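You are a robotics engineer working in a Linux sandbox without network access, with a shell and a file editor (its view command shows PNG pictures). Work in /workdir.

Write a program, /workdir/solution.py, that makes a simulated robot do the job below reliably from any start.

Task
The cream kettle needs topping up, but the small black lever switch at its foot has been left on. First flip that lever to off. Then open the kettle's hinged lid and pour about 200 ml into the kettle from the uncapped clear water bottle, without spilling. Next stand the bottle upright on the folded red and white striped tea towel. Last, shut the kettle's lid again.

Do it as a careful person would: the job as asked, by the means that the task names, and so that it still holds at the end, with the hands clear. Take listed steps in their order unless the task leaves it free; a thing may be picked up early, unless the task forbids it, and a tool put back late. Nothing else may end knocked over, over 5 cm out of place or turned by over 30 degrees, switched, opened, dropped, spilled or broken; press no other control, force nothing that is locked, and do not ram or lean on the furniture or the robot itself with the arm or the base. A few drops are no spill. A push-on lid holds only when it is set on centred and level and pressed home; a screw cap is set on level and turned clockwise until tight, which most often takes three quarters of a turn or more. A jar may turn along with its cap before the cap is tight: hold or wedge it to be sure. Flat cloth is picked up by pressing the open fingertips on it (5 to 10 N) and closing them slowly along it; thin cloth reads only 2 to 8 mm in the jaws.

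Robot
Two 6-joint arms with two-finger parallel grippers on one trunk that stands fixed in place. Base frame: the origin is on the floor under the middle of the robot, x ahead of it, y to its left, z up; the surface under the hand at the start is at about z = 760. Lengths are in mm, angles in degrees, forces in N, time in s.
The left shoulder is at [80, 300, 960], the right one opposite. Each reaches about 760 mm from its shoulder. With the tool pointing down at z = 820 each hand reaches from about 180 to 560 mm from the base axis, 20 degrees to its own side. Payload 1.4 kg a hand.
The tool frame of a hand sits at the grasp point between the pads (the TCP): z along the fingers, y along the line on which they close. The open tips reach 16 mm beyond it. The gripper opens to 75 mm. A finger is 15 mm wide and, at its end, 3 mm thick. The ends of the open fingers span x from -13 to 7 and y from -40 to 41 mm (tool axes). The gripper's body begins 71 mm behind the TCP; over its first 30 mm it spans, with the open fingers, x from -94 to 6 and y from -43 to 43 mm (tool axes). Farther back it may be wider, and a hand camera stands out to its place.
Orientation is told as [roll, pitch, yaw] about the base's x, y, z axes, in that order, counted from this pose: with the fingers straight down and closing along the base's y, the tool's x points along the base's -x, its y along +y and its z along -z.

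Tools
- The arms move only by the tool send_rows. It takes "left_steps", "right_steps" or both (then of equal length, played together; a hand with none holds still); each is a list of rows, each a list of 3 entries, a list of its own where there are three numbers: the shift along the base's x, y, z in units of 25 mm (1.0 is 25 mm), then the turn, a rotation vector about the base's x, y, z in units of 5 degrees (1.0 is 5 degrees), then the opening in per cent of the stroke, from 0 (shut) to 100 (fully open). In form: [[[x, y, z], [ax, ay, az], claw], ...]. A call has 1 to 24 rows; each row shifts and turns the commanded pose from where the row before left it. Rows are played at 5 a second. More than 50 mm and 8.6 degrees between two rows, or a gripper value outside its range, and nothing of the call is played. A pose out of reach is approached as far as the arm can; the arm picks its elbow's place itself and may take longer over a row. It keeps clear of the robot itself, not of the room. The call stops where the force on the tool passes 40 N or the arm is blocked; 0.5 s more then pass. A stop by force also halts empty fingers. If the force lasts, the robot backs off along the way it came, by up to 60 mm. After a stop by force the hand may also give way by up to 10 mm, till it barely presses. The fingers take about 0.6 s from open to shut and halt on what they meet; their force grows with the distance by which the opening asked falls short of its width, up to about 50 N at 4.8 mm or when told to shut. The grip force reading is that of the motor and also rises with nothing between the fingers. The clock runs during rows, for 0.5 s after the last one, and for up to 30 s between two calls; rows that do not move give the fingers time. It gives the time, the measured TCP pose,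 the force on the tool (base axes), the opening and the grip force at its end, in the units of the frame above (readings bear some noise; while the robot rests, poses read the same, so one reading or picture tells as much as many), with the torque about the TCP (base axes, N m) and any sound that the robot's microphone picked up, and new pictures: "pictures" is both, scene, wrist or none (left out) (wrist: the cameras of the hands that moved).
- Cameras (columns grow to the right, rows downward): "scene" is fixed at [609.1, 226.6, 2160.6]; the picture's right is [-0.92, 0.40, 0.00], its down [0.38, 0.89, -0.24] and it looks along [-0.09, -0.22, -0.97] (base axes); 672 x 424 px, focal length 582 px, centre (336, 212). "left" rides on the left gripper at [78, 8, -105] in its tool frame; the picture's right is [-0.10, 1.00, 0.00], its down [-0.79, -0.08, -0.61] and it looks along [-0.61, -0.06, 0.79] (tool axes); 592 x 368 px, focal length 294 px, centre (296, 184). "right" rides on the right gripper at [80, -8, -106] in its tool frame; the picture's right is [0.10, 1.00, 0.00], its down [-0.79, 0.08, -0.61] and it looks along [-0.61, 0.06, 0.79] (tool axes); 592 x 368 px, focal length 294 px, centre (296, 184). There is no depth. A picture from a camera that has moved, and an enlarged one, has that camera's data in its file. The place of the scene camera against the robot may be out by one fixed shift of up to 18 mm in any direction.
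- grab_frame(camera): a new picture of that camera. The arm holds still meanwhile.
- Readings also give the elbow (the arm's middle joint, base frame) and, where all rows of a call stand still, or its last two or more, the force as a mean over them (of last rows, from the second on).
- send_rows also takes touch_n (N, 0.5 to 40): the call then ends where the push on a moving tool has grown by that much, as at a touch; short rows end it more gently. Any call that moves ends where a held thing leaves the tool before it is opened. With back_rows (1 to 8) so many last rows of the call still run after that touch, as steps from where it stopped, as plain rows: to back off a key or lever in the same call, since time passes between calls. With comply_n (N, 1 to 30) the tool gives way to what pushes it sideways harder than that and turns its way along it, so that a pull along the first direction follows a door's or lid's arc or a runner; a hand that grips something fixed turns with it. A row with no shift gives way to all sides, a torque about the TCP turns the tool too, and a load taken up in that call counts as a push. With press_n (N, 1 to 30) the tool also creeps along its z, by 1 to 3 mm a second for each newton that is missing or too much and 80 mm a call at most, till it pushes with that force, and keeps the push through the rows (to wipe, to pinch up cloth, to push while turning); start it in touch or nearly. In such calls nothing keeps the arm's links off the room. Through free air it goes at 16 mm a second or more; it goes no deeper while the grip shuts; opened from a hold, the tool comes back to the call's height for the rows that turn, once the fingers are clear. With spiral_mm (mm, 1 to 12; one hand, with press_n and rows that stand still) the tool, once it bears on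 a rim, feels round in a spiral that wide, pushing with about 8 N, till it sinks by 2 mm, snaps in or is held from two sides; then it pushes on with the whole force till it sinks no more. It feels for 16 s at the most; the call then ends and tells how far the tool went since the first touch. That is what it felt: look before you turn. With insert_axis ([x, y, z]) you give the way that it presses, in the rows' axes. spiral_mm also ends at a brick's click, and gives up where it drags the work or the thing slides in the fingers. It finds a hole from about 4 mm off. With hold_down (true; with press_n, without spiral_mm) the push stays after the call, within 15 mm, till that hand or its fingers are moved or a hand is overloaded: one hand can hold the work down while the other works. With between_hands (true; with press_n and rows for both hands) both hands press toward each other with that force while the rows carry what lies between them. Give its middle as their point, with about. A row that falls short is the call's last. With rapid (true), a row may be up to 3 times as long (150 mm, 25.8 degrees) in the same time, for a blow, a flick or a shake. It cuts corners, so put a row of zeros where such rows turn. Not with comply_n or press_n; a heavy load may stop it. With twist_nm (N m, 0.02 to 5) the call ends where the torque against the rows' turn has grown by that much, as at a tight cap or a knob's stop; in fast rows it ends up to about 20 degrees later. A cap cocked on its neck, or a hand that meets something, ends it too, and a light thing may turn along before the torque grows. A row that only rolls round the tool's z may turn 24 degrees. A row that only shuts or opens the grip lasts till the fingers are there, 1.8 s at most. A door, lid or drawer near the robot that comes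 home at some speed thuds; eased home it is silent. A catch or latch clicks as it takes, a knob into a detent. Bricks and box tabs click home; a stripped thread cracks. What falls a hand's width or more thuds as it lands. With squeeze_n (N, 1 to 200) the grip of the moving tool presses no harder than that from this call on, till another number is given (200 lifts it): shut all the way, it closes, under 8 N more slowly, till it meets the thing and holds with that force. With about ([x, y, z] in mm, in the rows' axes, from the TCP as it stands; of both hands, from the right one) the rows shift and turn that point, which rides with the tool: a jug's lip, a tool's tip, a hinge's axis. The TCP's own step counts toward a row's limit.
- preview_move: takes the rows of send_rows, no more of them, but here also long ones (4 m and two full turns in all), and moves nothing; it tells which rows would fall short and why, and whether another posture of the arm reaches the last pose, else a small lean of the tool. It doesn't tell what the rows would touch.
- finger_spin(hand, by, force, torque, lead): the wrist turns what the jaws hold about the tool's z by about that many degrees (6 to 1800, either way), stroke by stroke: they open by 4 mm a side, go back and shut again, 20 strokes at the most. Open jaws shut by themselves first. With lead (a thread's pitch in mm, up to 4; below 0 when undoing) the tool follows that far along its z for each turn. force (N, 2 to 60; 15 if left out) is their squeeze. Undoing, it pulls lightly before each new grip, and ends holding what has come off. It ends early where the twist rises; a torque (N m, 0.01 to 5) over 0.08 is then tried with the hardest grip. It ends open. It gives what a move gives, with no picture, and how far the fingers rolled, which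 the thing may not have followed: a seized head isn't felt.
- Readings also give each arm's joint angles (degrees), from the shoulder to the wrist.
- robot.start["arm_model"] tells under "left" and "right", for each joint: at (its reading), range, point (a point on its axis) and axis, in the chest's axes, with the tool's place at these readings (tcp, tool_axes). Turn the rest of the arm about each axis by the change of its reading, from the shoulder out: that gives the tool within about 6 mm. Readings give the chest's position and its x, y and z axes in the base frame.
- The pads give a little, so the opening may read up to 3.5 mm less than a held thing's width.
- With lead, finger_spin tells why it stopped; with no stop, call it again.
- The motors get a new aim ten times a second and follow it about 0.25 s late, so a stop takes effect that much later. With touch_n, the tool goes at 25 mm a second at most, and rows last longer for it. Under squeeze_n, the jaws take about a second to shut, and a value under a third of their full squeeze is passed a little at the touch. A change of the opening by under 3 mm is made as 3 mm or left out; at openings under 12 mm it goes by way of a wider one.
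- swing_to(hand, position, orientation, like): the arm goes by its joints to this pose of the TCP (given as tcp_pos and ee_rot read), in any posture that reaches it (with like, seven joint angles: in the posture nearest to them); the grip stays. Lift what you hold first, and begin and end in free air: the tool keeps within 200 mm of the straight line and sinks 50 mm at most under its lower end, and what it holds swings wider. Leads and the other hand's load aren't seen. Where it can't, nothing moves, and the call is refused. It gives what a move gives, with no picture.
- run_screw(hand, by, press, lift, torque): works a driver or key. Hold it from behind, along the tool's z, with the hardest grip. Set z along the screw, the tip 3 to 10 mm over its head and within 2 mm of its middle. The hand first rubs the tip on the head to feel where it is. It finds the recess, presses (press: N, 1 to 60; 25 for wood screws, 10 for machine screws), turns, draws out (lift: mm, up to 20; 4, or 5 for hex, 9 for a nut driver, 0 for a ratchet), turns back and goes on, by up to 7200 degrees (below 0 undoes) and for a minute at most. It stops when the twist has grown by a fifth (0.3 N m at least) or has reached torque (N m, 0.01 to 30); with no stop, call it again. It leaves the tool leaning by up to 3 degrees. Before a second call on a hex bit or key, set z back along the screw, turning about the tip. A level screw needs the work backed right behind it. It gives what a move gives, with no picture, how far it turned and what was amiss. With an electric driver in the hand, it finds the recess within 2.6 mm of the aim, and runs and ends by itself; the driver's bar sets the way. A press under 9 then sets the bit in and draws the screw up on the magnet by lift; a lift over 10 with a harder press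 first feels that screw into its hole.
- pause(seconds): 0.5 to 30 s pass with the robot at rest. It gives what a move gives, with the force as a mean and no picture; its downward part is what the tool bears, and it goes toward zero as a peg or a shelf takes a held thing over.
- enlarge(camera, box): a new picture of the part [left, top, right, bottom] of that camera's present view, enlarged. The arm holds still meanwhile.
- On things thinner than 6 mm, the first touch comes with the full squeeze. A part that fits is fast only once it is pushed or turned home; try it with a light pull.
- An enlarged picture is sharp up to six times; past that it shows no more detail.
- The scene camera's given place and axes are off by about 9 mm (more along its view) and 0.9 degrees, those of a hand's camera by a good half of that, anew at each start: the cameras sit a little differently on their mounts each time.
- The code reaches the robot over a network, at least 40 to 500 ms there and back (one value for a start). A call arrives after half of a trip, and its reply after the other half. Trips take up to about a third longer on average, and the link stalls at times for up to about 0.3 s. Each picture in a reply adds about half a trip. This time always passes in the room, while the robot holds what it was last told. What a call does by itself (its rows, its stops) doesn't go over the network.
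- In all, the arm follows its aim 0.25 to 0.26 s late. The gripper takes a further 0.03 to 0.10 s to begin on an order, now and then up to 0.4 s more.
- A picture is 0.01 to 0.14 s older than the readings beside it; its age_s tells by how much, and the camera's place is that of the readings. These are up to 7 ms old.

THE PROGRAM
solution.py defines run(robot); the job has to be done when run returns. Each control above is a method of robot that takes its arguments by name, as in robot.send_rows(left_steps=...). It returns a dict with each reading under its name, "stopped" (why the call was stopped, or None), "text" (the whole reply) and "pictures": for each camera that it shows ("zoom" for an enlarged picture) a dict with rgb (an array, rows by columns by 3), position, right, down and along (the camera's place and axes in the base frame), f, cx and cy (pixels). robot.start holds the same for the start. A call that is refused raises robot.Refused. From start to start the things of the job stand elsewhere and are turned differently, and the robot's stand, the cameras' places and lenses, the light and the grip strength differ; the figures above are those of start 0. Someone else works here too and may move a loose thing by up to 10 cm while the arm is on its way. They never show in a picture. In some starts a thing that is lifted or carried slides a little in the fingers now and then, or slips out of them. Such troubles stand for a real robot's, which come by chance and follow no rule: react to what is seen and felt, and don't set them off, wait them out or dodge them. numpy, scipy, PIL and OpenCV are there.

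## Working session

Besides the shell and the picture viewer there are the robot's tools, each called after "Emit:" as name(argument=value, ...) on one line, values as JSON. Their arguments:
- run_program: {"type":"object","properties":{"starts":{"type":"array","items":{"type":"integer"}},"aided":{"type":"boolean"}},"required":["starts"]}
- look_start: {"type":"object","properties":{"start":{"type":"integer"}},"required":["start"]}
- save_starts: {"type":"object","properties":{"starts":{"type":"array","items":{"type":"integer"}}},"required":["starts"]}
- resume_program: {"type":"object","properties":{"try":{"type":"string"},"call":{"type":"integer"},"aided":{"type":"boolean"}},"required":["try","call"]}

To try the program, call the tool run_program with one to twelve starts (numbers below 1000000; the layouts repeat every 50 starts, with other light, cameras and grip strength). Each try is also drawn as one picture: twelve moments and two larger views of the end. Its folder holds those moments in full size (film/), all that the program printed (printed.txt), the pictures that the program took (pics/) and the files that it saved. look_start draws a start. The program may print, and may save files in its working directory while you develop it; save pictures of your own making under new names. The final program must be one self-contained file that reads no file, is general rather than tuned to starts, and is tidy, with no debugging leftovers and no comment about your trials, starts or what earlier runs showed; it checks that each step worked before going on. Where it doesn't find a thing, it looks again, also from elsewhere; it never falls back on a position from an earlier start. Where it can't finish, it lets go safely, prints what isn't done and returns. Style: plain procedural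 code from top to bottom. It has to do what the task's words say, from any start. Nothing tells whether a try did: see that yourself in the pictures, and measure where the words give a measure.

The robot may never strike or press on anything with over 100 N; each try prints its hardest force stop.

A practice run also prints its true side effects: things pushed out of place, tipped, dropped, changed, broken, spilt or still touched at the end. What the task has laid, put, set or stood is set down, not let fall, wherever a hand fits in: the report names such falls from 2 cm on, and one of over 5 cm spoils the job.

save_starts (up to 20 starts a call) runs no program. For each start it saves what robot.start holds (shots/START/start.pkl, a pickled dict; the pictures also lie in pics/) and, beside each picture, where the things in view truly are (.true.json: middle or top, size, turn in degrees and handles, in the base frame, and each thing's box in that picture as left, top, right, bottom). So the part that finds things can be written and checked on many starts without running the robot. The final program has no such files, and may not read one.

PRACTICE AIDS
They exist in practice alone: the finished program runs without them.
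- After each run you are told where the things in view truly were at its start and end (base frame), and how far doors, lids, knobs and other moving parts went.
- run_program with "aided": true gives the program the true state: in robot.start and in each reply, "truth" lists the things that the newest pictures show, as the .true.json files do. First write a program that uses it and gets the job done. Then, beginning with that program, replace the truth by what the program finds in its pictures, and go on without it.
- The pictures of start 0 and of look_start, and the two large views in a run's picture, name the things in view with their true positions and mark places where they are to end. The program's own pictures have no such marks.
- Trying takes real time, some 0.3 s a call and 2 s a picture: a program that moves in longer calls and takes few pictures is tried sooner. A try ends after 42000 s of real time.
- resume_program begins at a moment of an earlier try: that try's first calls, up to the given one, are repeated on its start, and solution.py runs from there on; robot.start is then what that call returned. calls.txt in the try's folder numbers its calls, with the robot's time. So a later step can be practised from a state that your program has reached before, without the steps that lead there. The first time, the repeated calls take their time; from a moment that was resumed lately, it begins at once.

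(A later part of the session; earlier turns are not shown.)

```bash
cd /workdir; cat dev/parts/c_things.py; cat dev/parts/d_room.py
```

```text
# ---------------------------------------------------------------- finding the bottle and the towel

def bottle_marks(eye, blur):
    """Pairs of points on and beside the neck ring, the label's stripes and its sides, and their kinds."""
    around = bearing(eye) + np.linspace(-1, 1, 9) * 62
    half = np.degrees(np.arccos(min(32 / length(eye[:2]), 1)))
    sides = bearing(eye) + np.array([-half, half])
    pairs = []

    def add(kind, on, beside):
        pairs.append(np.c_[on.reshape(-1, 3), beside.reshape(-1, 3), np.full(on.size // 3, kind)])

    add(0, circle(16, RING, around), circle(16, RING + 2 + 2 * blur, around))
    add(0, circle(16.5 - blur, RING, np.repeat(sides, 3)), circle(17 + 2 * blur, RING, np.repeat(sides, 3)))
    add(1, circle(32, 57.5 + min(blur, 2.4), around), circle(32, 57.5 - 1.5 * blur, around))
    add(1, circle(32 - blur, 60, np.repeat(sides, 3)), circle(32 + blur, 60, np.repeat(sides, 3)))
    add(2, circle(32, 110.7, around), circle(32, 109.7 - 1.5 * blur, around))
    heights = np.linspace(66, 104, 6)[:, None]
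    add(3, circle(32 - blur, heights, sides), circle(32 + blur, heights, sides))
    table = np.vstack(pairs)
    return table[:, :3], table[:, 3:6], table[:, 6]


def bottle_evidence(view, places, turns, blur):
    """How well each of the four kinds of marks shows, for many poses of the bottle; and how much is in sight."""
    on, beside, kinds = bottle_marks(within((places[0], turns[0]), view["camera"][0]), blur)
    maps = np.dstack([np.clip((view["yellow"] - 0.25) / 0.5, 0, 1), np.clip(-view["yellow"] / 0.6, 0, 1),
                      view["light"], view["free"]])
    a, b = (sample(maps, pixels(view, view["camera"], places[:, None] + points @ turns.transpose(0, 2, 1)))
            for points in (on, beside))
    step = np.choose(kinds.astype(int), [a[..., 0] - b[..., 0], a[..., 1] - b[..., 1], a[..., 1] - b[..., 1],
                                         np.minimum(abs(a[..., 2] - b[..., 2]) * 4, 1)])
    free = a[..., 3] * b[..., 3]
    return [np.stack([x[:, kinds == kind].mean(1) for kind in range(4)], 1) for x in (step * free, free)]


def fit_bottle(view, guess, spread):
    """The bottle's pose near a guess and how well its marks show; spread is for shift and turn in its frame."""
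    draw = np.random.default_rng(0)
    pixel = length(guess[0] + 120 * UP - view["camera"][0]) / view["f"]
    middle, width = np.zeros(6), np.ones(6)
    for count, blur in ((3000, 3), (800, 2.5), (400, 2), (300, 1.7), (300, 1.5), (300, 1.5), (300, 1.5)):
        x = middle + width * np.vstack([np.zeros(6), draw.normal(size=(count, 6))])
        turns = guess[1] @ Rotation.from_rotvec(np.radians(x[:, 3:] * spread[3:])).as_matrix()
        places = placed(guess, x[:, :3] * spread[:3] + 90 * UP) - 90 * turns[:, :, 2]
        shown, free = bottle_evidence(view, places, turns, blur * pixel)
        order = np.argsort(0.02 * (x ** 2).sum(1) - shown @ [1, 1, 0.6, 0.4])[:16]
        middle, width = x[order[0]], np.maximum(1.2 * x[order].std(0), 0.4 * width)
    best = order[0]
    return (places[best], turns[best]), shown[best] / np.maximum(free[best], 0.5)


def ray_to_level(view, uv, height):
    eye, axes = view["camera"]
    ray = axes @ np.r_[(uv - view["centre"]) / view["f"], 1]
    return eye + ray * (height - eye[2]) / ray[2]


def spot_bottle(view):
    """The foot of a standing bottle that shows its yellow neck ring and its label, or None."""
    gold = ((view["yellow"] > 0.45) & (view["red"] > -0.05) & (view["free"] > 0)).astype(np.uint8)
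    best = 0.0, None
    for left, top, wide, high, _ in cv2.connectedComponentsWithStats(cv2.dilate(gold, np.ones((3, 3))))[2][1:]:
        neck = ray_to_level(view, np.array([left + wide / 2, top + high / 2]), TABLE + RING)
        size = max(wide, high) * within(view["camera"], neck)[2] / view["f"]
        if 18 < size < 55 and 60 < neck[0] < 850 and abs(neck[1]) < 750:
            pose, shown = fit_bottle(view, (neck - RING * UP, np.eye(3)), np.array([10, 10, 3, 0.5, 0.5, 0]))
            if shown[0] > 0.25 and shown[1] > 0.15 and shown.sum() > best[0]:
                best = shown.sum(), np.r_[pose[0][:2], TABLE]
    return best[1]


def spot_towel(view):
    """The middle of the top of the red and white towel, or None unless it shows whole."""
    cell, corner = 3.0, np.array([60, -600])
    x, y = np.meshgrid(np.arange(230), np.arange(420))
    grid = np.dstack([corner + cell * np.dstack([x, y]), np.full(x.shape, TABLE + TOWEL_TOP)])
    uv = pixels(view, view["camera"], grid)
    red = (sample(view["red"], uv) > 0.65) & (sample(view["yellow"], uv) < 0.3) & (sample(view["free"], uv) > 0.5)
    red = cv2.morphologyEx(red.astype(np.uint8), cv2.MORPH_OPEN, np.ones((2, 2)), anchor=(0, 0))
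    count, labels = cv2.connectedComponents(cv2.dilate(red, np.ones((13, 13))))
    for label in range(1, count):
        cells = np.argwhere((labels == label) & (red > 0))[:, ::-1].astype(np.float32)
        middle, sides, _ = cv2.minAreaRect(cells)
        if 125 < cell * min(sides) and cell * max(sides) < 195 and len(cells) > 0.2 * sides[0] * sides[1]:
            return np.r_[corner + cell * np.array(middle), TABLE + TOWEL_TOP]
    return None


RING = 199.0
TOWEL_TOP = 17.0

# ---------------------------------------------------------------- keeping clear

PARKED = np.array([0.0, -15, 95, 80, 0, 0])
BOTTLE_SHAPE = [(31, 3), (32, 40), (32, 90), (32, 135), (24, 158), (18, 175), (17, 195), (13, 213)]
BOTTLE_POINTS = np.vstack([circle(r, z, np.arange(0, 360, 30)) for r, z in BOTTLE_SHAPE])
FINGER_POINTS = np.array([(6, 3, 16), (-7, 3, 16), (6, 8, -5), (-26, 8, -5), (6, 14, -25), (-44, 14, -25),
                          (6, 30, -62), (-25, 30, -62), (-50, 30, -62), (-72, 30, -62), (-94, 30, -62)])
BODY_POINTS = np.array(list(itertools.product((6, -44, -94), (-43, 0, 43), (-62, -100)))
                       + list(itertools.product((61, 97), (-26, 26), (-124, -88))) + [(40, 0, -108)]
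                       + [(-9, 0, -130), (-79, 0, -130), (-44, 35, -130), (-44, -35, -130)])


def arm_points(arm, q, gap, tips=True):
    """Balls that cover hand and arm: their middles and their radii."""
    tool, (shoulder, elbow, wrist, palm) = links(arm, q)
    finger = FINGER_POINTS[0 if tips else 4:] + [0, gap / 2, 0]
    hand = placed(tool, np.vstack([finger, finger * [1, -1, 1], BODY_POINTS]))
    limbs = [palm, wrist, elbow, (2 * wrist + elbow) / 3, (wrist + 2 * elbow) / 3, (shoulder + elbow) / 2]
    return np.vstack([hand, limbs]), np.r_[np.zeros(len(hand)), 38, 38, 45, 35, 35, 35]


def outside(*excess):
    """Distance from a box or a drum, given the excess over each of its half sizes."""
    excess = np.array(excess)
    return np.linalg.norm(np.maximum(excess, 0), axis=0) + np.minimum(excess.max(0), 0)


def lid_frame(angle):
    """What the lid's swing does to the kettle's frame."""
    return HINGE - ry(-angle) @ HINGE, ry(-angle)


def distance_to_kettle(job, points, lid):
    local = within(job["kettle"], points)
    x, y, z = local.T
    r = np.hypot(x, y)
    u, v, w = within(lid_frame(lid), local).T
    return np.min([outside(r - kettle_radius(z), z - RIM), outside(r - 90, z - 24),
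                   outside(np.hypot(x - 55, y) - 25, abs(z - 200) - 13),
                   outside(abs(x + 100) - 42, abs(y) - 13, abs(z - 125) - 85),
                   outside(np.hypot(u, v) - 62, abs(w - 218) - 7),
                   length(np.c_[u, v, w] - KNOB) - 12,
                   length(local - circle(112, 32, LEVER_BEARING)) - 20], 0)


def clearance(job, arm, q, gap=None, lid=None, tips=True, hold=None):
    """The least distance of the arm, and of the bottle that it holds, from all that is known."""
    points, radii = arm_points(arm, q, arm["opening"] if gap is None else gap, tips)
    x, y, z = points.T
    gaps = [z - TABLE - 12, outside(abs(x - 47) - 123, abs(y) - 430, abs(z - 828) - 28)]
    if job["bottle"] is not None and hold is None:
        x, y, z = (points - job["bottle"]).T
        gaps += [outside(np.hypot(x, y) - 32, z - 150), outside(np.hypot(x, y) - 18, z - 213)]
    least = (np.min(gaps, 0) - radii).min()
    if hold is not None:
        points = np.vstack([points, placed(chained(forward(arm, q), hold), BOTTLE_POINTS)])
        radii = np.r_[radii, np.zeros(len(BOTTLE_POINTS))]
    if job["kettle"] is not None:
        least = min(least, (distance_to_kettle(job, points, job["lid"] if lid is None else lid) - radii).min())
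    other = job["arms"]["left" if arm["hand"] == "right" else "right"]
    theirs, sizes = other["resting"]
    return min(least, (length(points[:, None] - theirs) - radii[:, None] - sizes).min() - 25)


def joint_line(start, end):
    count = 1 + int(abs(end - start).max() / 4)
    return [start + t * (end - start) for t in np.linspace(0, 1, count + 1)[1:]]


def route(job, arm, start, goal):
    """A clear way between two postures, drawing the arm up and in where it has to; or None."""
    def drawn_in(q, share):
        return q + share * (PARKED - q) * [0, 1, 1, 1, 0, 0]

    wanted = min(35, clearance(job, arm, start) - 4, clearance(job, arm, goal) - 4)
    for first, second in sorted(itertools.product((0, 0.3, 0.6, 1), repeat=2), key=sum):
        stops = [start, drawn_in(start, first), drawn_in(goal, second), goal]
        legs = [joint_line(a, b) for a, b in zip(stops, stops[1:]) if abs(a - b).max() > 0]
        if all(clearance(job, arm, q) > wanted for leg in legs for q in leg):
            return legs
    return None


def travel(job, arm, goal):
    legs = route(job, arm, joints_now(arm), goal)
    if legs is None:
        raise Unfinished("no clear way for the %s arm" % arm["hand"])
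    for leg in legs:
        if follow(job, arm, leg):
            raise Unfinished("the %s arm was stopped on its way" % arm["hand"])


def park(job, arm):
    travel(job, arm, PARKED + [12 * arm["side"], 0, 0, 0, 0, 0])
    arm["resting"] = arm_points(arm, joints_now(arm), STROKE)


# ---------------------------------------------------------------- looking round

def spot_kettle(job, view, doubt):
    """The kettle's pose as this picture shows it, given a doubt in degrees about the camera's."""
    pose = None if job["kettle"] is None else fit_kettle(view, job["kettle"], doubt, 8 * doubt)
    if pose is None or view["share"] < 0.8:
        pose = fit_kettle(view, search_kettle(view, doubt), doubt, 8 * doubt)
    return pose


def lookouts(arm):
    """Postures high over the table, to search it from."""
    return [np.array([swing * arm["side"], -5, 90, bend, 0, 0]) for swing, bend in
            ((-25, 65), (15, 65), (-50, 70), (-25, 85), (50, 75), (15, 85))]


def viewpoints(job, arm, target):
    """Postures high over the robot's side of the table that have the target in view."""
    found = []
    for out, swing, height, roll in itertools.product((130, 220, 310, 400), range(-60, 61, 20),
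                                                      (1060, 1150, 1240), (-60, 0, 60)):
        eye = np.r_[arm["root"][:2], 0] + circle(out, height, swing)
        q = inverse(arm, pose_seeing(arm, eye, target, roll))
        if leeway(q) < 8 or not 330 < length(eye - target) < 750 or eye[0] < 150:
            continue
        hand = arm_points(arm, q, STROKE)[0][:-6]
        if hand[:, 2].min() > TABLE + 260 and abs(hand[:, 1]).max() < 480 and clearance(job, arm, q) > 40:
            found.append(q)
    return found


def study_kettle(job, arm):
    """Look at the kettle from unlike postures, to learn its place and how the joints misread."""
    choices = viewpoints(job, arm, placed(job["kettle"], [0, 0, 110]))
    used = [view["read"] for view in arm["views"]] or [PARKED]
    while choices and len(arm["views"]) < 7 and len(used) < 12:
        unlike = [length((q - used) * [1, 1, 1, 1, 1, 0.5]).min() for q in choices]
        used.append(choices.pop(int(np.argmax(unlike))))
        travel(job, arm, used[-1])
        view = look(job, arm)
        job["seen"].append((arm, view))
        if spot_kettle(job, view, 5 if len(arm["views"]) < 3 else 2) is not None:
            arm["views"].append(view)
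            measure_mount(arm)
            print("  ", arm["hand"], used[-1].round(), len(view["edges"][0]), round(view["share"], 2), np.round(calibrate(job), 1))
        else:
            print("  ", arm["hand"], used[-1].round(), "no", view.get("share"))


def survey(job):
    arms = list(job["arms"].values())
    for arm in arms:
        if glide(job, arm, shifted(tool_now(arm), 115 * UP), 40):
            raise Unfinished("the %s arm cannot rise" % arm["hand"])
        park(job, arm)
    for turn in range(6):
        for arm in arms:
            if job["kettle"] is None:
                travel(job, arm, lookouts(arm)[turn])
                view = look(job, arm)
                job["seen"].append((arm, view))
                pose = spot_kettle(job, view, 5)
                if pose is not None:
                    job["kettle"] = upright(pose)
                    arm["views"].append(view)
                    calibrate(job)
                    study_kettle(job, arm)
                park(job, arm)
    if job["kettle"] is None:
        raise Unfinished("the kettle was not found")
    for arm in arms:
        if not arm["views"]:
            study_kettle(job, arm)
            park(job, arm)


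def new_job(robot):
    job = dict(robot=robot, arms={hand: new_arm(robot, hand) for hand in SIDES},
               kettle=None, bottle=None, towel=None, lid=0.0, seen=[])
    for arm in job["arms"].values():
        arm["resting"] = arm_points(arm, arm["read"], STROKE)
        new_view(arm, robot.start["pictures"][arm["hand"]])
    return job
```

```bash
cd /workdir; cat dev/parts/e_lever.py; cat dev/parts/g_carry.py; cat dev/dv.py; cat solution.py
```

```text
# ---------------------------------------------------------------- the lever

def sight_kettle(job, arm):
    """Refresh the kettle's pose from here, so that it is right relative to this hand."""
    view = look(job, arm)
    pose = fit_kettle(view, job["kettle"], 0.6, 5)
    print("   sight", None if pose is None else (pose[0] - job["kettle"][0], turn_of(pose[1] @ job["kettle"][1].T)), view.get("share"), len(view.get("edges", [[]])[0]))
    if pose is not None:
        job["kettle"] = pose
    return pose is not None


HOOK_GAP = 46.0


def hook_pose(job, style, back=0.0, height=12.0):
    """The tool with its lower fingertip under the lever's paddle, or drawn back from there."""
    askew, pitch, roll = style
    axes = pointing(LEVER_BEARING + 180 - askew, pitch, roll)
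    tip = circle(114, height, LEVER_BEARING) - back * unit(axes[:, 2] * [1, 1, 0])
    return chained(job["kettle"], (tip - axes @ [-0.5, -np.sign(roll) * HOOK_GAP / 2, 16], axes))


def plan_hook(job):
    best = None
    for arm, style in itertools.product(job["arms"].values(),
                                        itertools.product(range(0, 61, 10), (30, 35), (90, -90))):
        path = [inverse(arm, hook_pose(job, style, *place)) for place in ((45, 60), (25, 20), (0, 12), (0, 35))]
        joints = min(map(leeway, path))
        if joints > 2:
            room = min(clearance(job, arm, q, HOOK_GAP, tips=False) for q in path)
            score = min(joints, 15) + min(room, 8) * 2 - abs(style[0] - 25) / 5 - style[1] / 5
            if best is None or score > best[0]:
                best = score, arm, style, joints, room
    if best is None:
        raise Unfinished("the lever is out of reach")
    print("hook", best[1]["hand"], best[2:])
    return best[1:3]



# ---------------------------------------------------------------- planning for the bottle

def grip_of(pitch, height):
    """The bottle's pose in the hand that takes it from the side."""
    axes = pointing(0, pitch)
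    return inverted((height * UP + (13 - 0.45 * pitch) * axes[:, 2], axes))


def holding(bottle, hold):
    """The tool pose that gives the held bottle this pose."""
    return chained(bottle, inverted(hold))


def standing(foot, heading, back=0.0, up=0.0):
    return foot + circle(-back, up, heading), rz(heading)


def pouring(job, way, tilt):
    """The bottle's pose at a tilt, with its lip over the kettle from 45 degrees on."""
    heading, spin, high = way
    lip = placed(job["kettle"], [4, 0, RIM]) + circle(-24 - 2.3 * max(45 - tilt, 0), high + 0.9 * (85 - tilt), heading)
    axes = rz(heading) @ ry(tilt)
    return lip - axes @ LIP, axes @ rz(spin)


def rate(job, arm, poses, gap, hold=None, floor=-np.inf):
    """How comfortable these tool poses are, by the joints' leeway and the room; below 0 they will not do."""
    path = []
    for pose in poses:
        path.append(inverse(arm, pose))
        if leeway(path[-1]) < max(3, floor):
            return -1.0
    room = min(clearance(job, arm, q, gap, hold=hold) for q in path)
    return min(min(map(leeway, path)), 1.5 * (room - 6), 20)


def best_side(job, arm, hold, foot):
    """The rating and heading of the best way to reach a bottle that stands at foot."""
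    ratings = [(rate(dict(job, bottle=None), arm, [holding(standing(foot, heading, *offset), hold)
                                                   for offset in ((0, 0), (0, 40), (BOTTLE_NEAR, 15))], STROKE)
                - abs(wrapped(heading - bearing(foot - arm["root"]))) / 30, heading)
               for heading in range(-180, 180, 8)]
    return max(ratings)


def best_pour(job, arm, hold):
    """The rating of the best way to pour, and its heading, the bottle's spin and the lip's height."""
    best = -1.0, None
    spout = bearing(job["kettle"][1][:, 0])
    for high, spin, heading in itertools.product((35, 47, 60, 75), (90, 105, 75, 120, 60), range(70, 291, 11)):
        cost = (high - 35) / 5 + abs(spin - 90) / 10
        for way in ((spout + heading, spin, high), (spout + heading, -spin, high)):
            if 20 - cost > best[0]:
                poses = [holding(pouring(job, way, tilt), hold) for tilt in (92, 0, 75, 60, 45, 22)]
                rating = rate(dict(job, lid=LID_OPEN), arm, poses, 64, hold, best[0] + cost)
                if rating > 0:
                    best = max(best, (max(rating - cost, rating / 20), way), key=lambda entry: entry[0])
    return best


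def plan_bottle(job):
    """The arm and the grip that serve best to take, pour and set down."""
    best = 0.0, None
    for (pitch, height, cost), arm in itertools.product(GRIPS, job["arms"].values()):
        hold = grip_of(pitch, height)
        rating, heading = best_side(job, arm, hold, job["bottle"])
        rating = min(rating, best_side(job, arm, hold, job["towel"])[0])
        if rating - cost > best[0]:
            pour = best_pour(job, arm, hold)
            rating = min(rating, pour[0] + 5) if pour[1] else 0
            if max(rating - cost, rating / 20) > best[0]:
                best = max(rating - cost, rating / 20), (arm, hold, heading, pour, pitch)
    if best[1] is None:
        raise Unfinished("neither arm can take the bottle, pour from it and reach the towel")
    return best


LIP = np.array([12.0, 0, 213])
BOTTLE_NEAR = 75.0
GRIPS = ((12, 102, 0), (20, 92, 2), (6, 112, 3), (28, 85, 5))


def bottle_now(arm):
    return chained(tool_now(arm), arm["hold"])


def carry(job, arm, goal):
    """Take the bottle upright to a pose, swinging it round the shoulder."""
    def polar(pose):
        offset = pose[0] - arm["root"]
        return np.array([length(offset[:2]), bearing(offset), offset[2],
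                         wrapped(bearing(pose[1][:, 0]) - bearing(offset))])

    start, end = polar(bottle_now(arm)), polar(goal)
    for inward, upward in sorted(itertools.product((0, 50, 100, 150, -50), (0, 60, 140)), key=lambda x: abs(x[0]) + x[1]):
        t = np.linspace(0, 1, 25)[:, None]
        places = start + t * (end - start) + np.minimum(1, 4 * np.minimum(t, 1 - t)) * [-inward, 0, upward, 0]
        path = [inverse(arm, holding((arm["root"] + circle(out, z, swing), rz(swing + turn)), arm["hold"]))
                for out, swing, z, turn in places]
        if min(map(leeway, path)) > 0:
            room = [clearance(job, arm, q, arm["gap"], hold=arm["hold"]) for q in path]
            if min(room) > min(20, room[0] - 4, room[-1] - 4):
                return follow(job, arm, path[1:], 20)
    raise Unfinished("no clear way for the bottle")
"""dev harness: loads parts, logs robot calls"""
import sys,glob,pickle,time,traceback,os
import numpy as np
np.set_printoptions(precision=1,suppress=True,linewidth=200)
for _f in sorted(glob.glob('/workdir/dev/parts/*.py')): exec(compile(open(_f).read(),_f,'exec'),globals())
class Tap:
    def __init__(s,robot):
        s._r=robot; s.start=robot.start; s.Refused=robot.Refused; s.log=[('start',{},robot.start)]; s.truth={}; s.n=0; s._note(robot.start)
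    def _note(s,r):
        for t in r.get('truth',[]): s.truth[t['name']]=t
    def __getattr__(s,name):
        f=getattr(s._r,name)
        def call(**kw):
            t0=time.time(); r=f(**kw); r['real']=time.time()-t0; s.n+=1; s.log.append((name,kw,r)); s._note(r)
            odd=[l for l in r['text'].split('\n') if not l.startswith(('left_','right_','t:','chest','head')) and 'joints allow' not in l] if name not in('grab_frame','enlarge') else []
            if odd or r.get('stopped'): print('   !',s.n,name,r.get('stopped'),odd)
            return r
        return call
def true_kettle(T):
    k=T['kettle']; a=np.radians(k['yaw']); K=np.array(k['centre'])-31.4*np.array([np.cos(a),np.sin(a),0]); K[2]=760
    return K,rz(k['yaw']+180)
def dump(job,name='job.pkl'):
    j={k:v for k,v in job.items() if k not in('robot','seen','reply')}
    j['arms']={h:{k:v for k,v in a.items() if k!='views'} for h,a in job['arms'].items()}
    j['calls']=job['robot'].n
    pickle.dump(j,open(name,'wb'))
def restore(robot,path):
    job=pickle.load(open(path,'rb')); job['robot']=robot; job['seen']=[]
    for a in job['arms'].values(): a['views']=[]
    return job
def harness(robot,body,quiet=True):
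    if quiet: sys.stdout=open('out.txt','w',buffering=1)
    tap=Tap(robot); t=time.time()
    try: body(tap)
    except Exception: print(traceback.format_exc()); sys.__stdout__.write(traceback.format_exc()[-600:])
    finally:
        print('calls',tap.n,'real',round(time.time()-t),'cpu',round(time.process_time())); pickle.dump(tap.log,open('log.pkl','wb'))
def say(job,arm,tag,pose=None):
    now=tool_now(arm); e='' if pose is None else f"err {now[0]-pose[0]} {turn_of(now[1]@pose[1].T)}"
    print(f"{job['robot'].n:3d} {job['reply']['t']:6.1f} {arm['hand'][0]} {tag:10s}",now[0],e,'F',arm['force'],'T',list(arm['torque'].round(2).tolist()),'gap',arm['gap'],job['reply'][arm['hand']+'_finger_force'])
def tile(ims,cols,w=None,out='/workdir/dev/s.png'):
    ims=[np.clip(i,0,255).astype(np.uint8) for i in ims]
    w=w or ims[0].shape[1]; h=round(ims[0].shape[0]*w/ims[0].shape[1])
    ims=[cv2.resize(i,(w,h),interpolation=cv2.INTER_AREA if i.shape[1]>w else cv2.INTER_CUBIC) for i in ims]
    ims+= [ims[0]*0]*(-len(ims)%cols)
    cv2.imwrite(out,np.vstack([np.hstack(ims[i:i+cols]) for i in range(0,len(ims),cols)])[...,::-1])
def replay(run,jobfile):
    """yield (n, job, arm, view, reply) for each wrist picture of a logged run"""
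    L=pickle.load(open(f'/workdir/runs/{run}/log.pkl','rb')); job=pickle.load(open(jobfile if '/' in jobfile else f'/workdir/runs/{run}/{jobfile}','rb'))
    job['truth']={}
    for a in job['arms'].values(): a.setdefault('slack',np.zeros(6)); a.setdefault('tcp',WRIST_TO_TCP)
    for n,(name,kw,r) in enumerate(L):
        for t in r.get('truth',[]): job['truth'][t['name']]=t
        if 'left_tcp_pos' in r:
            for a in job['arms'].values(): take_readings(a,r)
        if name in('grab_frame','enlarge') and kw['camera'] in SIDES:
            arm=job['arms'][kw['camera']]; yield n,job,arm,new_view(arm,list(r['pictures'].values())[0]),r
def dots(im,uv,col=(0,255,0),r=1.2):
    for u in np.reshape(uv,(-1,2)): cv2.circle(im,tuple(int(x) for x in np.round((np.clip(u,-99,3000)-.5)*16)),int(r*16),col,-1,cv2.LINE_AA,4)
    return im
def lines(im,uv,col=(0,255,0),closed=True):
    cv2.polylines(im,[np.round((np.clip(uv,-999,3000)-.5)*16).astype(np.int32)],closed,col,1,cv2.LINE_AA,4); return im
import sys; sys.path.insert(0,'/workdir/dev')
from dv import *
def body(robot):
    job=restore(robot,'/workdir/runs/018_start0/job.pkl'); job['reply']=robot.start
    K=job['kettle']; arm=job['arms']['right']; obs=job['arms']['left']
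    hold=grip_of(20,92); r,way=best_pour(job,arm,hold); heading=best_side(job,arm,hold,job['bottle'])[1]; put=best_side(job,arm,hold,job['towel'])
    p0=holding(pouring(job,way,0),hold)
    def weigh(tag,n=5):
        c=inverse(arm,arm['aim'],WRIST_TO_TCP); D=np.array([0,.8,.8,.8,0,0]); out=[]; cur=0; Fz=[]
        for s in ((-1,1)*4)[:n]:
            send(job,arm,[forward(arm,c+x*D,WRIST_TO_TCP) for x in list(np.linspace(cur,s,7)[1:])+[s,s]]); cur=s
            out.append(arm['aim'][0][2]-read_pose(job['reply'],arm['hand'])[0][2]); Fz.append(job['reply'][arm['hand']+'_mean force'][2])
        q=arm['read']; p=forward(arm,q,WRIST_TO_TCP)[0]; per=forward(arm,q+give_under(arm,q,UP,p),WRIST_TO_TCP)[0][2]-p[2]
        print('WEIGH',tag,robot.n,np.array(out),'mean %.2f per N %.2f'%(np.mean(out[1:]),per),'Fz',np.array(Fz),'%.2f'%np.mean(Fz[1:]))
        send(job,arm,[forward(arm,c,WRIST_TO_TCP)]*2)
    weigh('empty',7)
    B=job['bottle']
    pre=holding(standing(B,heading,BOTTLE_NEAR,15),hold); travel(job,arm,inverse(arm,pre)); settle(job,arm,pre); say(job,arm,'pre',pre)
    look(job,arm); print(robot.truth['water bottle']); look_closely(job,arm,B+[0,0,130],50)
    B=np.r_[robot.truth['water bottle']['centre'][:2],760.]+(K[0]-[702,-110,760]); job['bottle']=B
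    for back in (40,0):
        p=holding(standing(B,heading,back,0),hold); glide(job,arm,p,10); settle(job,arm,p); say(job,arm,f'b{back}',p)
    q=inverse(obs,pose_seeing(obs,np.array([440,330,1000.]),placed(K,[0,0,230]))); travel(job,obs,q); obs['resting']=arm_points(obs,q,75)
    set_fingers(job,arm,0,squeeze_n=20); set_fingers(job,arm,0); say(job,arm,'grip',p); look(job,arm); print(robot.truth['water bottle'])
    arm['hold']=hold; arm['load']=.42
    p=holding(standing(B,heading,0,45),hold); glide(job,arm,p,8); say(job,arm,'lift',p); settle(job,arm,p,3); say(job,arm,'lift',p)
    carry(job,arm,pouring(job,way,0)); say(job,arm,'p0',p0); settle(job,arm,p0,3); say(job,arm,'p0',p0); weigh('full')
    q=inverse(obs,pose_seeing(obs,np.array([740,260,990.]),placed(K,[0,0,230]),90)); print(q,clearance(job,obs,q)); travel(job,obs,q); obs['resting']=arm_points(obs,q,75)
    dump(job); print('dumped',robot.n)
    cur=0
    def tilt(t):
        nonlocal cur
        follow(job,arm,solved(arm,[holding(pouring(job,way,x),hold) for x in np.linspace(cur,t,2+int(abs(t-cur)/5))[1:]]),15 if cur<60 or t<cur else 4); cur=t
        p=holding(pouring(job,way,t),hold); say(job,arm,f't{t}',p); print('      tilt %.1f'%np.degrees(np.arccos(bottle_now(arm)[1][2,2])),'lip',within(K,placed(bottle_now(arm),rz(-way[1])@LIP)))
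    look(job,obs)
    for t in (60,72,75,78,81,83):
        tilt(t)
        if t>60: look_closely(job,obs,placed(K,[10,0,250]),75)
        if t in(78,83): robot.enlarge(camera='scene',box=[190,160,330,248])
    robot.pause(seconds=3); look_closely(job,obs,placed(K,[10,0,250]),75);  look(job,arm); tilt(83)
    arm['load']=.25
    tilt(0); settle(job,arm,p0,3); weigh('after'); look(job,obs); look(job,arm)
    dump(job,'job2.pkl'); print('dumped',robot.n)
    print('real',[(n,round(l[2].get('real',0))) for n,l in enumerate(robot.log)])
def run(robot): harness(robot,body)
```

```bash
cd /workdir; ls runs; cat dev/t10.py; cat dev/t15.py
```

```text
002_start1
005_start0
006_start0
007_start10
007_start20
007_start28
008_start0
008_start13
008_start19
008_start9
009_start0
010_start0
011_start0
011_start9
012_start0
013_start0
014_start0
015_start0
016_start0
017_start0
018_start0
019_start0
020_start0
021_start0
from dv import *
LY=pickle.load(open('layouts.pkl','rb'))
base=pickle.load(open('/workdir/runs/011_start0/cal.pkl','rb'))
for a in base['arms'].values():
    a['tcp']=WRIST_TO_TCP; a['resting']=arm_points(a,PARKED+[12*a['side'],0,0,0,0,0],75)
for s,K,hd,B,Tw,T in LY:
    if len(sys.argv)>1 and str(s) not in sys.argv: continue
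    job=dict(base,kettle=(K,rz(hd)),bottle=B,towel=Tw,lid=82.)
    t=time.time()
    try:
        r,(arm,hold,heading,pour,pitch)=plan_bottle(job)
        print(s,K[:2].round(),hd,round(r,1),arm['hand'],'pitch',pitch,'take',np.round(best_side(job,arm,hold,B)),'put',np.round(best_side(job,arm,hold,Tw)),'pour',round(pour[0],1),wrapped(pour[1][0]).round(),pour[1][1:],round(time.time()-t,1))
    except Unfinished as e: print(s,e)
from dv import *
for run,jf in (('011_start0','cal.pkl'),('011_start9','cal.pkl')):
    t=time.time(); out=[]; ims=[]
    for n,job,arm,v,r in replay(run,jf):
        T={x['name']:x for x in r.get('truth',[])}
        b=spot_bottle(v); w=spot_towel(v)
        tb=np.array(job['truth']['water bottle']['centre']); tw=np.array(job['truth']['folded tea towel']['centre'])
        sh=fit_bottle(v,(np.r_[tb[:2],760.],np.eye(3)),np.array([10,10,3,.5,.5,0]))[1]
        vis=[int(sample(v['free'],pixels(v,v['camera'],np.array([p])))[0]>.5) for p in (np.r_[tb[:2],959],np.r_[tb[:2],820],tw)]
        if any(vis) or b is not None or w is not None: out.append(f"{n}{arm['hand'][0]} {vis} B {None if b is None else (b-tb)[:2].round().astype(int)} {(sh*10).round().astype(int)} T {None if w is None else (w-tw)[:2].round().astype(int)}")
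    for i in range(0,len(out),3): print(' | '.join(o.ljust(52) for o in out[i:i+3]))
    print(time.time()-t)
```

View /workdir/start0/pics/000_scene.png

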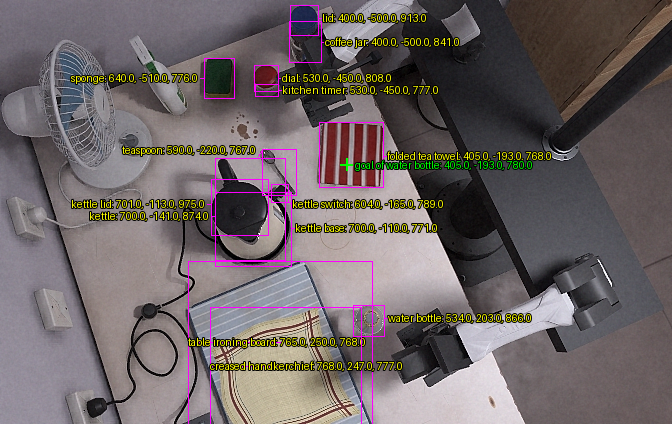

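```bash
cd /workdir; ls runs/013_start0 runs/015_start0; cat runs/013_start0/solution.py 2>/dev/null; cat runs/013_start0/out.txt | head -60
```

```text
runs/013_start0:
calls.txt
film
film.png
job.pkl
log.pkl
out.txt
pics
printed.txt
solution.py

runs/015_start0:
calls.txt
film
film.png
job2.pkl
log.pkl
out.txt
pics
printed.txt
solution.py
import sys; sys.path.insert(0,'/workdir/dev')
from dv import *
def body(robot):
    job=restore(robot,'/workdir/runs/011_start0/cal.pkl')
    T=lambda n:robot.truth[n]['now']
    K=job['kettle']; arm=job['arms']['right']; style=(20,33,90)
    def tr(n): look(job,arm); print('    ',n,T(n),robot.truth['kettle']['centre'],robot.truth['kettle']['tilt'],robot.truth['kettle']['yaw'],round(time.time()-t0))
    t0=time.time()
    set_fingers(job,arm,HOOK_GAP)
    p=hook_pose(job,style,45,60); travel(job,arm,inverse(arm,p)); say(job,arm,'pre',p)
    p=hook_pose(job,style,25,24); glide(job,arm,p); settle(job,arm,p,2.5); say(job,arm,'near',p)
    p=hook_pose(job,style,0,12); glide(job,arm,p,8,push=np.zeros(3)); say(job,arm,'under',p)
    glide(job,arm,p,10,push=2*UP); say(job,arm,'F2',p); tr('kettle switch')
    for f in (8,15,22,30,40,50):
        set_fingers(job,arm,0,squeeze_n=f); say(job,arm,f'sq{f}',p)
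        heard='click' in job['reply']['text']; tr('kettle switch')
        if heard: break
    p=hook_pose(job,style,0,20); glide(job,arm,p,30,push=np.zeros(3)); say(job,arm,'relax',p)
    set_fingers(job,arm,HOOK_GAP,squeeze_n=200)
    p=hook_pose(job,style,30,28); glide(job,arm,p); say(job,arm,'near',p); tr('kettle switch')
    p=hook_pose(job,style,45,60); glide(job,arm,p)
    def kp(ang,h=15,pitch=12,back=0,up=0):
        axes=pointing(-90+h,pitch)
        return backed(chained(job['kettle'],chained(lid_frame(ang),(KNOB+up*UP-axes@[-2,0,0],axes))),back)
    set_fingers(job,arm,50)
    p=kp(0,back=50,up=6); travel(job,arm,inverse(arm,p)); settle(job,arm,p,2.5); say(job,arm,'preknob',p); look(job,arm)
    p=kp(0); glide(job,arm,p,8); settle(job,arm,p,2); say(job,arm,'knob',p); look(job,arm)
    set_fingers(job,arm,0); say(job,arm,'grip',p)
    dump(job); a=0
    for b in (5,10,15,20,25,30,45,60,72,82):
        follow(job,arm,solved(arm,[kp(x) for x in np.linspace(a,b,4)[1:]]),10,push=np.zeros(3)); a=b; say(job,arm,f'a{a}',kp(a)); tr('kettle lid')
        if arm['gap']<5 or robot.truth['kettle']['tilt']>3 or (b>=30 and T('kettle lid')<5): return
        if b in(30,45,60,82):
            set_fingers(job,arm,40); robot.pause(seconds=1); tr('kettle lid')
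            set_fingers(job,arm,0)
    dump(job,'job2.pkl')
def run(robot): harness(robot,body)
  2  316.0 r pre        [ 559.4 -176.7  845.9] err [-2.3  0.4  0.6] [ 0.  -0.3 -0.1] F [ 0.5 -0.9  2.6] T [-0.09, 0.07, -0.01] gap 46.1 0.1
  5  320.4 r near       [ 581.6 -172.8  809.6] err [0.3 0.6 0.3] [-0.1 -0.3 -0. ] F [ 0.4 -0.5  2.3] T [-0.05, 0.01, 0.0] gap 46.1 0.0
  6  322.5 r under      [ 605.9 -169.9  796.6] err [ 0.  -1.2 -0.7] [ 0.2  0.  -0. ] F [-3.3 -0.6  2.5] T [-0.01, -0.06, 0.04] gap 46.1 0.0
  7  324.2 r F2         [ 607.7 -168.9  798.8] err [ 1.9 -0.1  1.4] [ 0.4 -0.1 -0.1] F [-4.6 -1.1 -0.2] T [-0.01, -0.03, -0.03] gap 46.1 0.8
     kettle switch 13.9 [700.0, -141.0, 874.0] 0 -90.0 11
  9  327.3 r sq8        [ 603.8 -170.   792.5] err [-2.1 -1.3 -4.8] [-0.   1.4  0. ] F [-4.1 -0.5  1.1] T [0.03, -0.17, 0.02] gap 27.4 9.4
     kettle switch 13.0 [700.0, -141.0, 874.0] 0 -90.0 15
 11  329.1 r sq15       [ 603.8 -170.   792.5] err [-2.1 -1.3 -4.8] [-0.   1.4  0. ] F [-3.4 -0.8  0.4] T [-0.04, -0.12, -0.01] gap 27.4 9.3
     kettle switch 13.0 [700.0, -141.0, 874.0] 0 -90.0 17
 13  331.4 r sq22       [ 603.  -169.1  793.1] err [-2.8 -0.4 -4.2] [0.3 1.4 0.6] F [-5.8 -1.3  1.2] T [0.03, -0.26, -0.04] gap 26.2 18.8
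     kettle switch 11.5 [700.0, -141.0, 874.0] 0 -90.0 21
   ! 15 send_rows None ['heard: click']
 15  333.1 r sq30       [ 604.  -168.2  798.6] err [-1.9  0.6  1.2] [0.5 0.4 1.3] F [-9.1 -2.5  2.2] T [0.01, -0.66, -0.16] gap 19.9 29.0
     kettle switch -0.0 [702.0, -141.0, 874.0] 0 -90.0 23
 17  334.5 r relax      [ 604.  -169.5  799. ] err [-1.9 -0.7 -6.4] [0.  0.4 1. ] F [-0.3 -0.9 -4.5] T [0.07, -0.82, 0.08] gap 19.7 28.7
 19  337.8 r near       [ 573.7 -176.6  805.9] err [-2.6 -2.3 -7.4] [ 0.2  0.9 -0.1] F [ 3.1  0.5 -2. ] T [0.05, 0.15, -0.02] gap 45.8 0.0
     kettle switch 0.0 [702.0, -140.0, 874.0] 0 -90.0 28
 26  351.2 r preknob    [ 656.7 -112.6 1006.5] err [-0.4  0.6 -2. ] [-0.1  0.2 -0.1] F [-3.  -1.3  1. ] T [-0.03, -0.06, -0.01] gap 49.9 0.1
 29  355.7 r knob       [704.9 -99.5 993. ] err [0.7 0.4 0.9] [ 0.2 -0.   0.2] F [3.2 1.4 1.3] T [-0.01, 0.06, -0.02] gap 49.9 0.1
 31  357.6 r grip       [705.  -98.9 993.6] err [0.8 1.  1.5] [ 0.2 -0.2  0.4] F [-0.7  0.3  1.3] T [-0.03, -0.03, -0.01] gap 22.8 49.9
 32  359.5 r a5         [705.3 -99.1 993.2] err [ 1.   2.9 -5.1] [-2.2 -0.6  0.6] F [ 5.5  2.2 -0.6] T [-0.44, -0.17, -0.05] gap 22.8 50.1
     kettle lid 0.1 [702.0, -140.0, 874.0] 0 -90.0 47
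 34  361.7 r a10        [704.8 -99.7 994.4] err [  0.5   5.  -10. ] [-1.6 -0.2  0.8] F [ 8.8  2.8 -0.4] T [-0.33, 0.02, 0.02] gap 22.6 50.1
     kettle lid 0.1 [702.0, -140.0, 874.0] 0 -90.0 50
 36  363.9 r a15        [ 702.7 -101.6  995.6] err [ -1.7   6.2 -14.7] [-1.3  0.7  1.2] F [ 5.7  3.8 -1.7] T [-0.18, -0.17, 0.03] gap 22.1 49.8
     kettle lid 0.1 [701.0, -141.0, 874.0] 1 -89.0 54
 38  366.0 r a20        [ 699.9 -103.3  996.2] err [ -4.5   8.2 -19.6] [-1.5  1.6  1.8] F [ 5.7  3.2 -2.6] T [-0.26, -0.14, 0.06] gap 21.8 50.3
     kettle lid 0.1 [700.0, -141.0, 875.0] 1 -88.0 58
 40  368.2 r a25        [ 700.7 -110.3  998.4] err [ -3.7   5.2 -22.5] [-2.6  1.8  1.7] F [ 6.9  4.2 -2.2] T [-0.41, -0.12, 0.0] gap 21.6 50.0
     kettle lid 0.1 [700.0, -144.0, 876.0] 3 -88.0 61
 42  370.5 r a30        [ 699.7 -106.  1007.3] err [ -4.8  14.1 -18.5] [0.3 2.2 2.5] F [11.2  5.  -2. ] T [0.01, 0.17, 0.05] gap 21.6 50.3
     kettle lid 10.3 [700.0, -140.0, 874.0] 0 -87.0 65
   ! 44 send_rows None ["right hand out of reach, approached as far as the arm can: row 1 (row 1: the arm can't take that pose from this posture; short by 0.0 mm and 3.0 degrees)"]
     kettle lid 2.8 [700.0, -140.0, 874.0] 0 -87.0 69
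 48  379.4 r a45        [ 705.5 -135.3 1033.5] err [ 0.7  0.7 -4. ] [-0.2  1.7  2.6] F [2.3 0.8 1.2] T [-0.05, 0.03, -0.02] gap 0.0 39.0
     kettle lid 2.8 [700.0, -140.0, 874.0] 0 -87.0 73
calls 49 real 73 cpu 1
```

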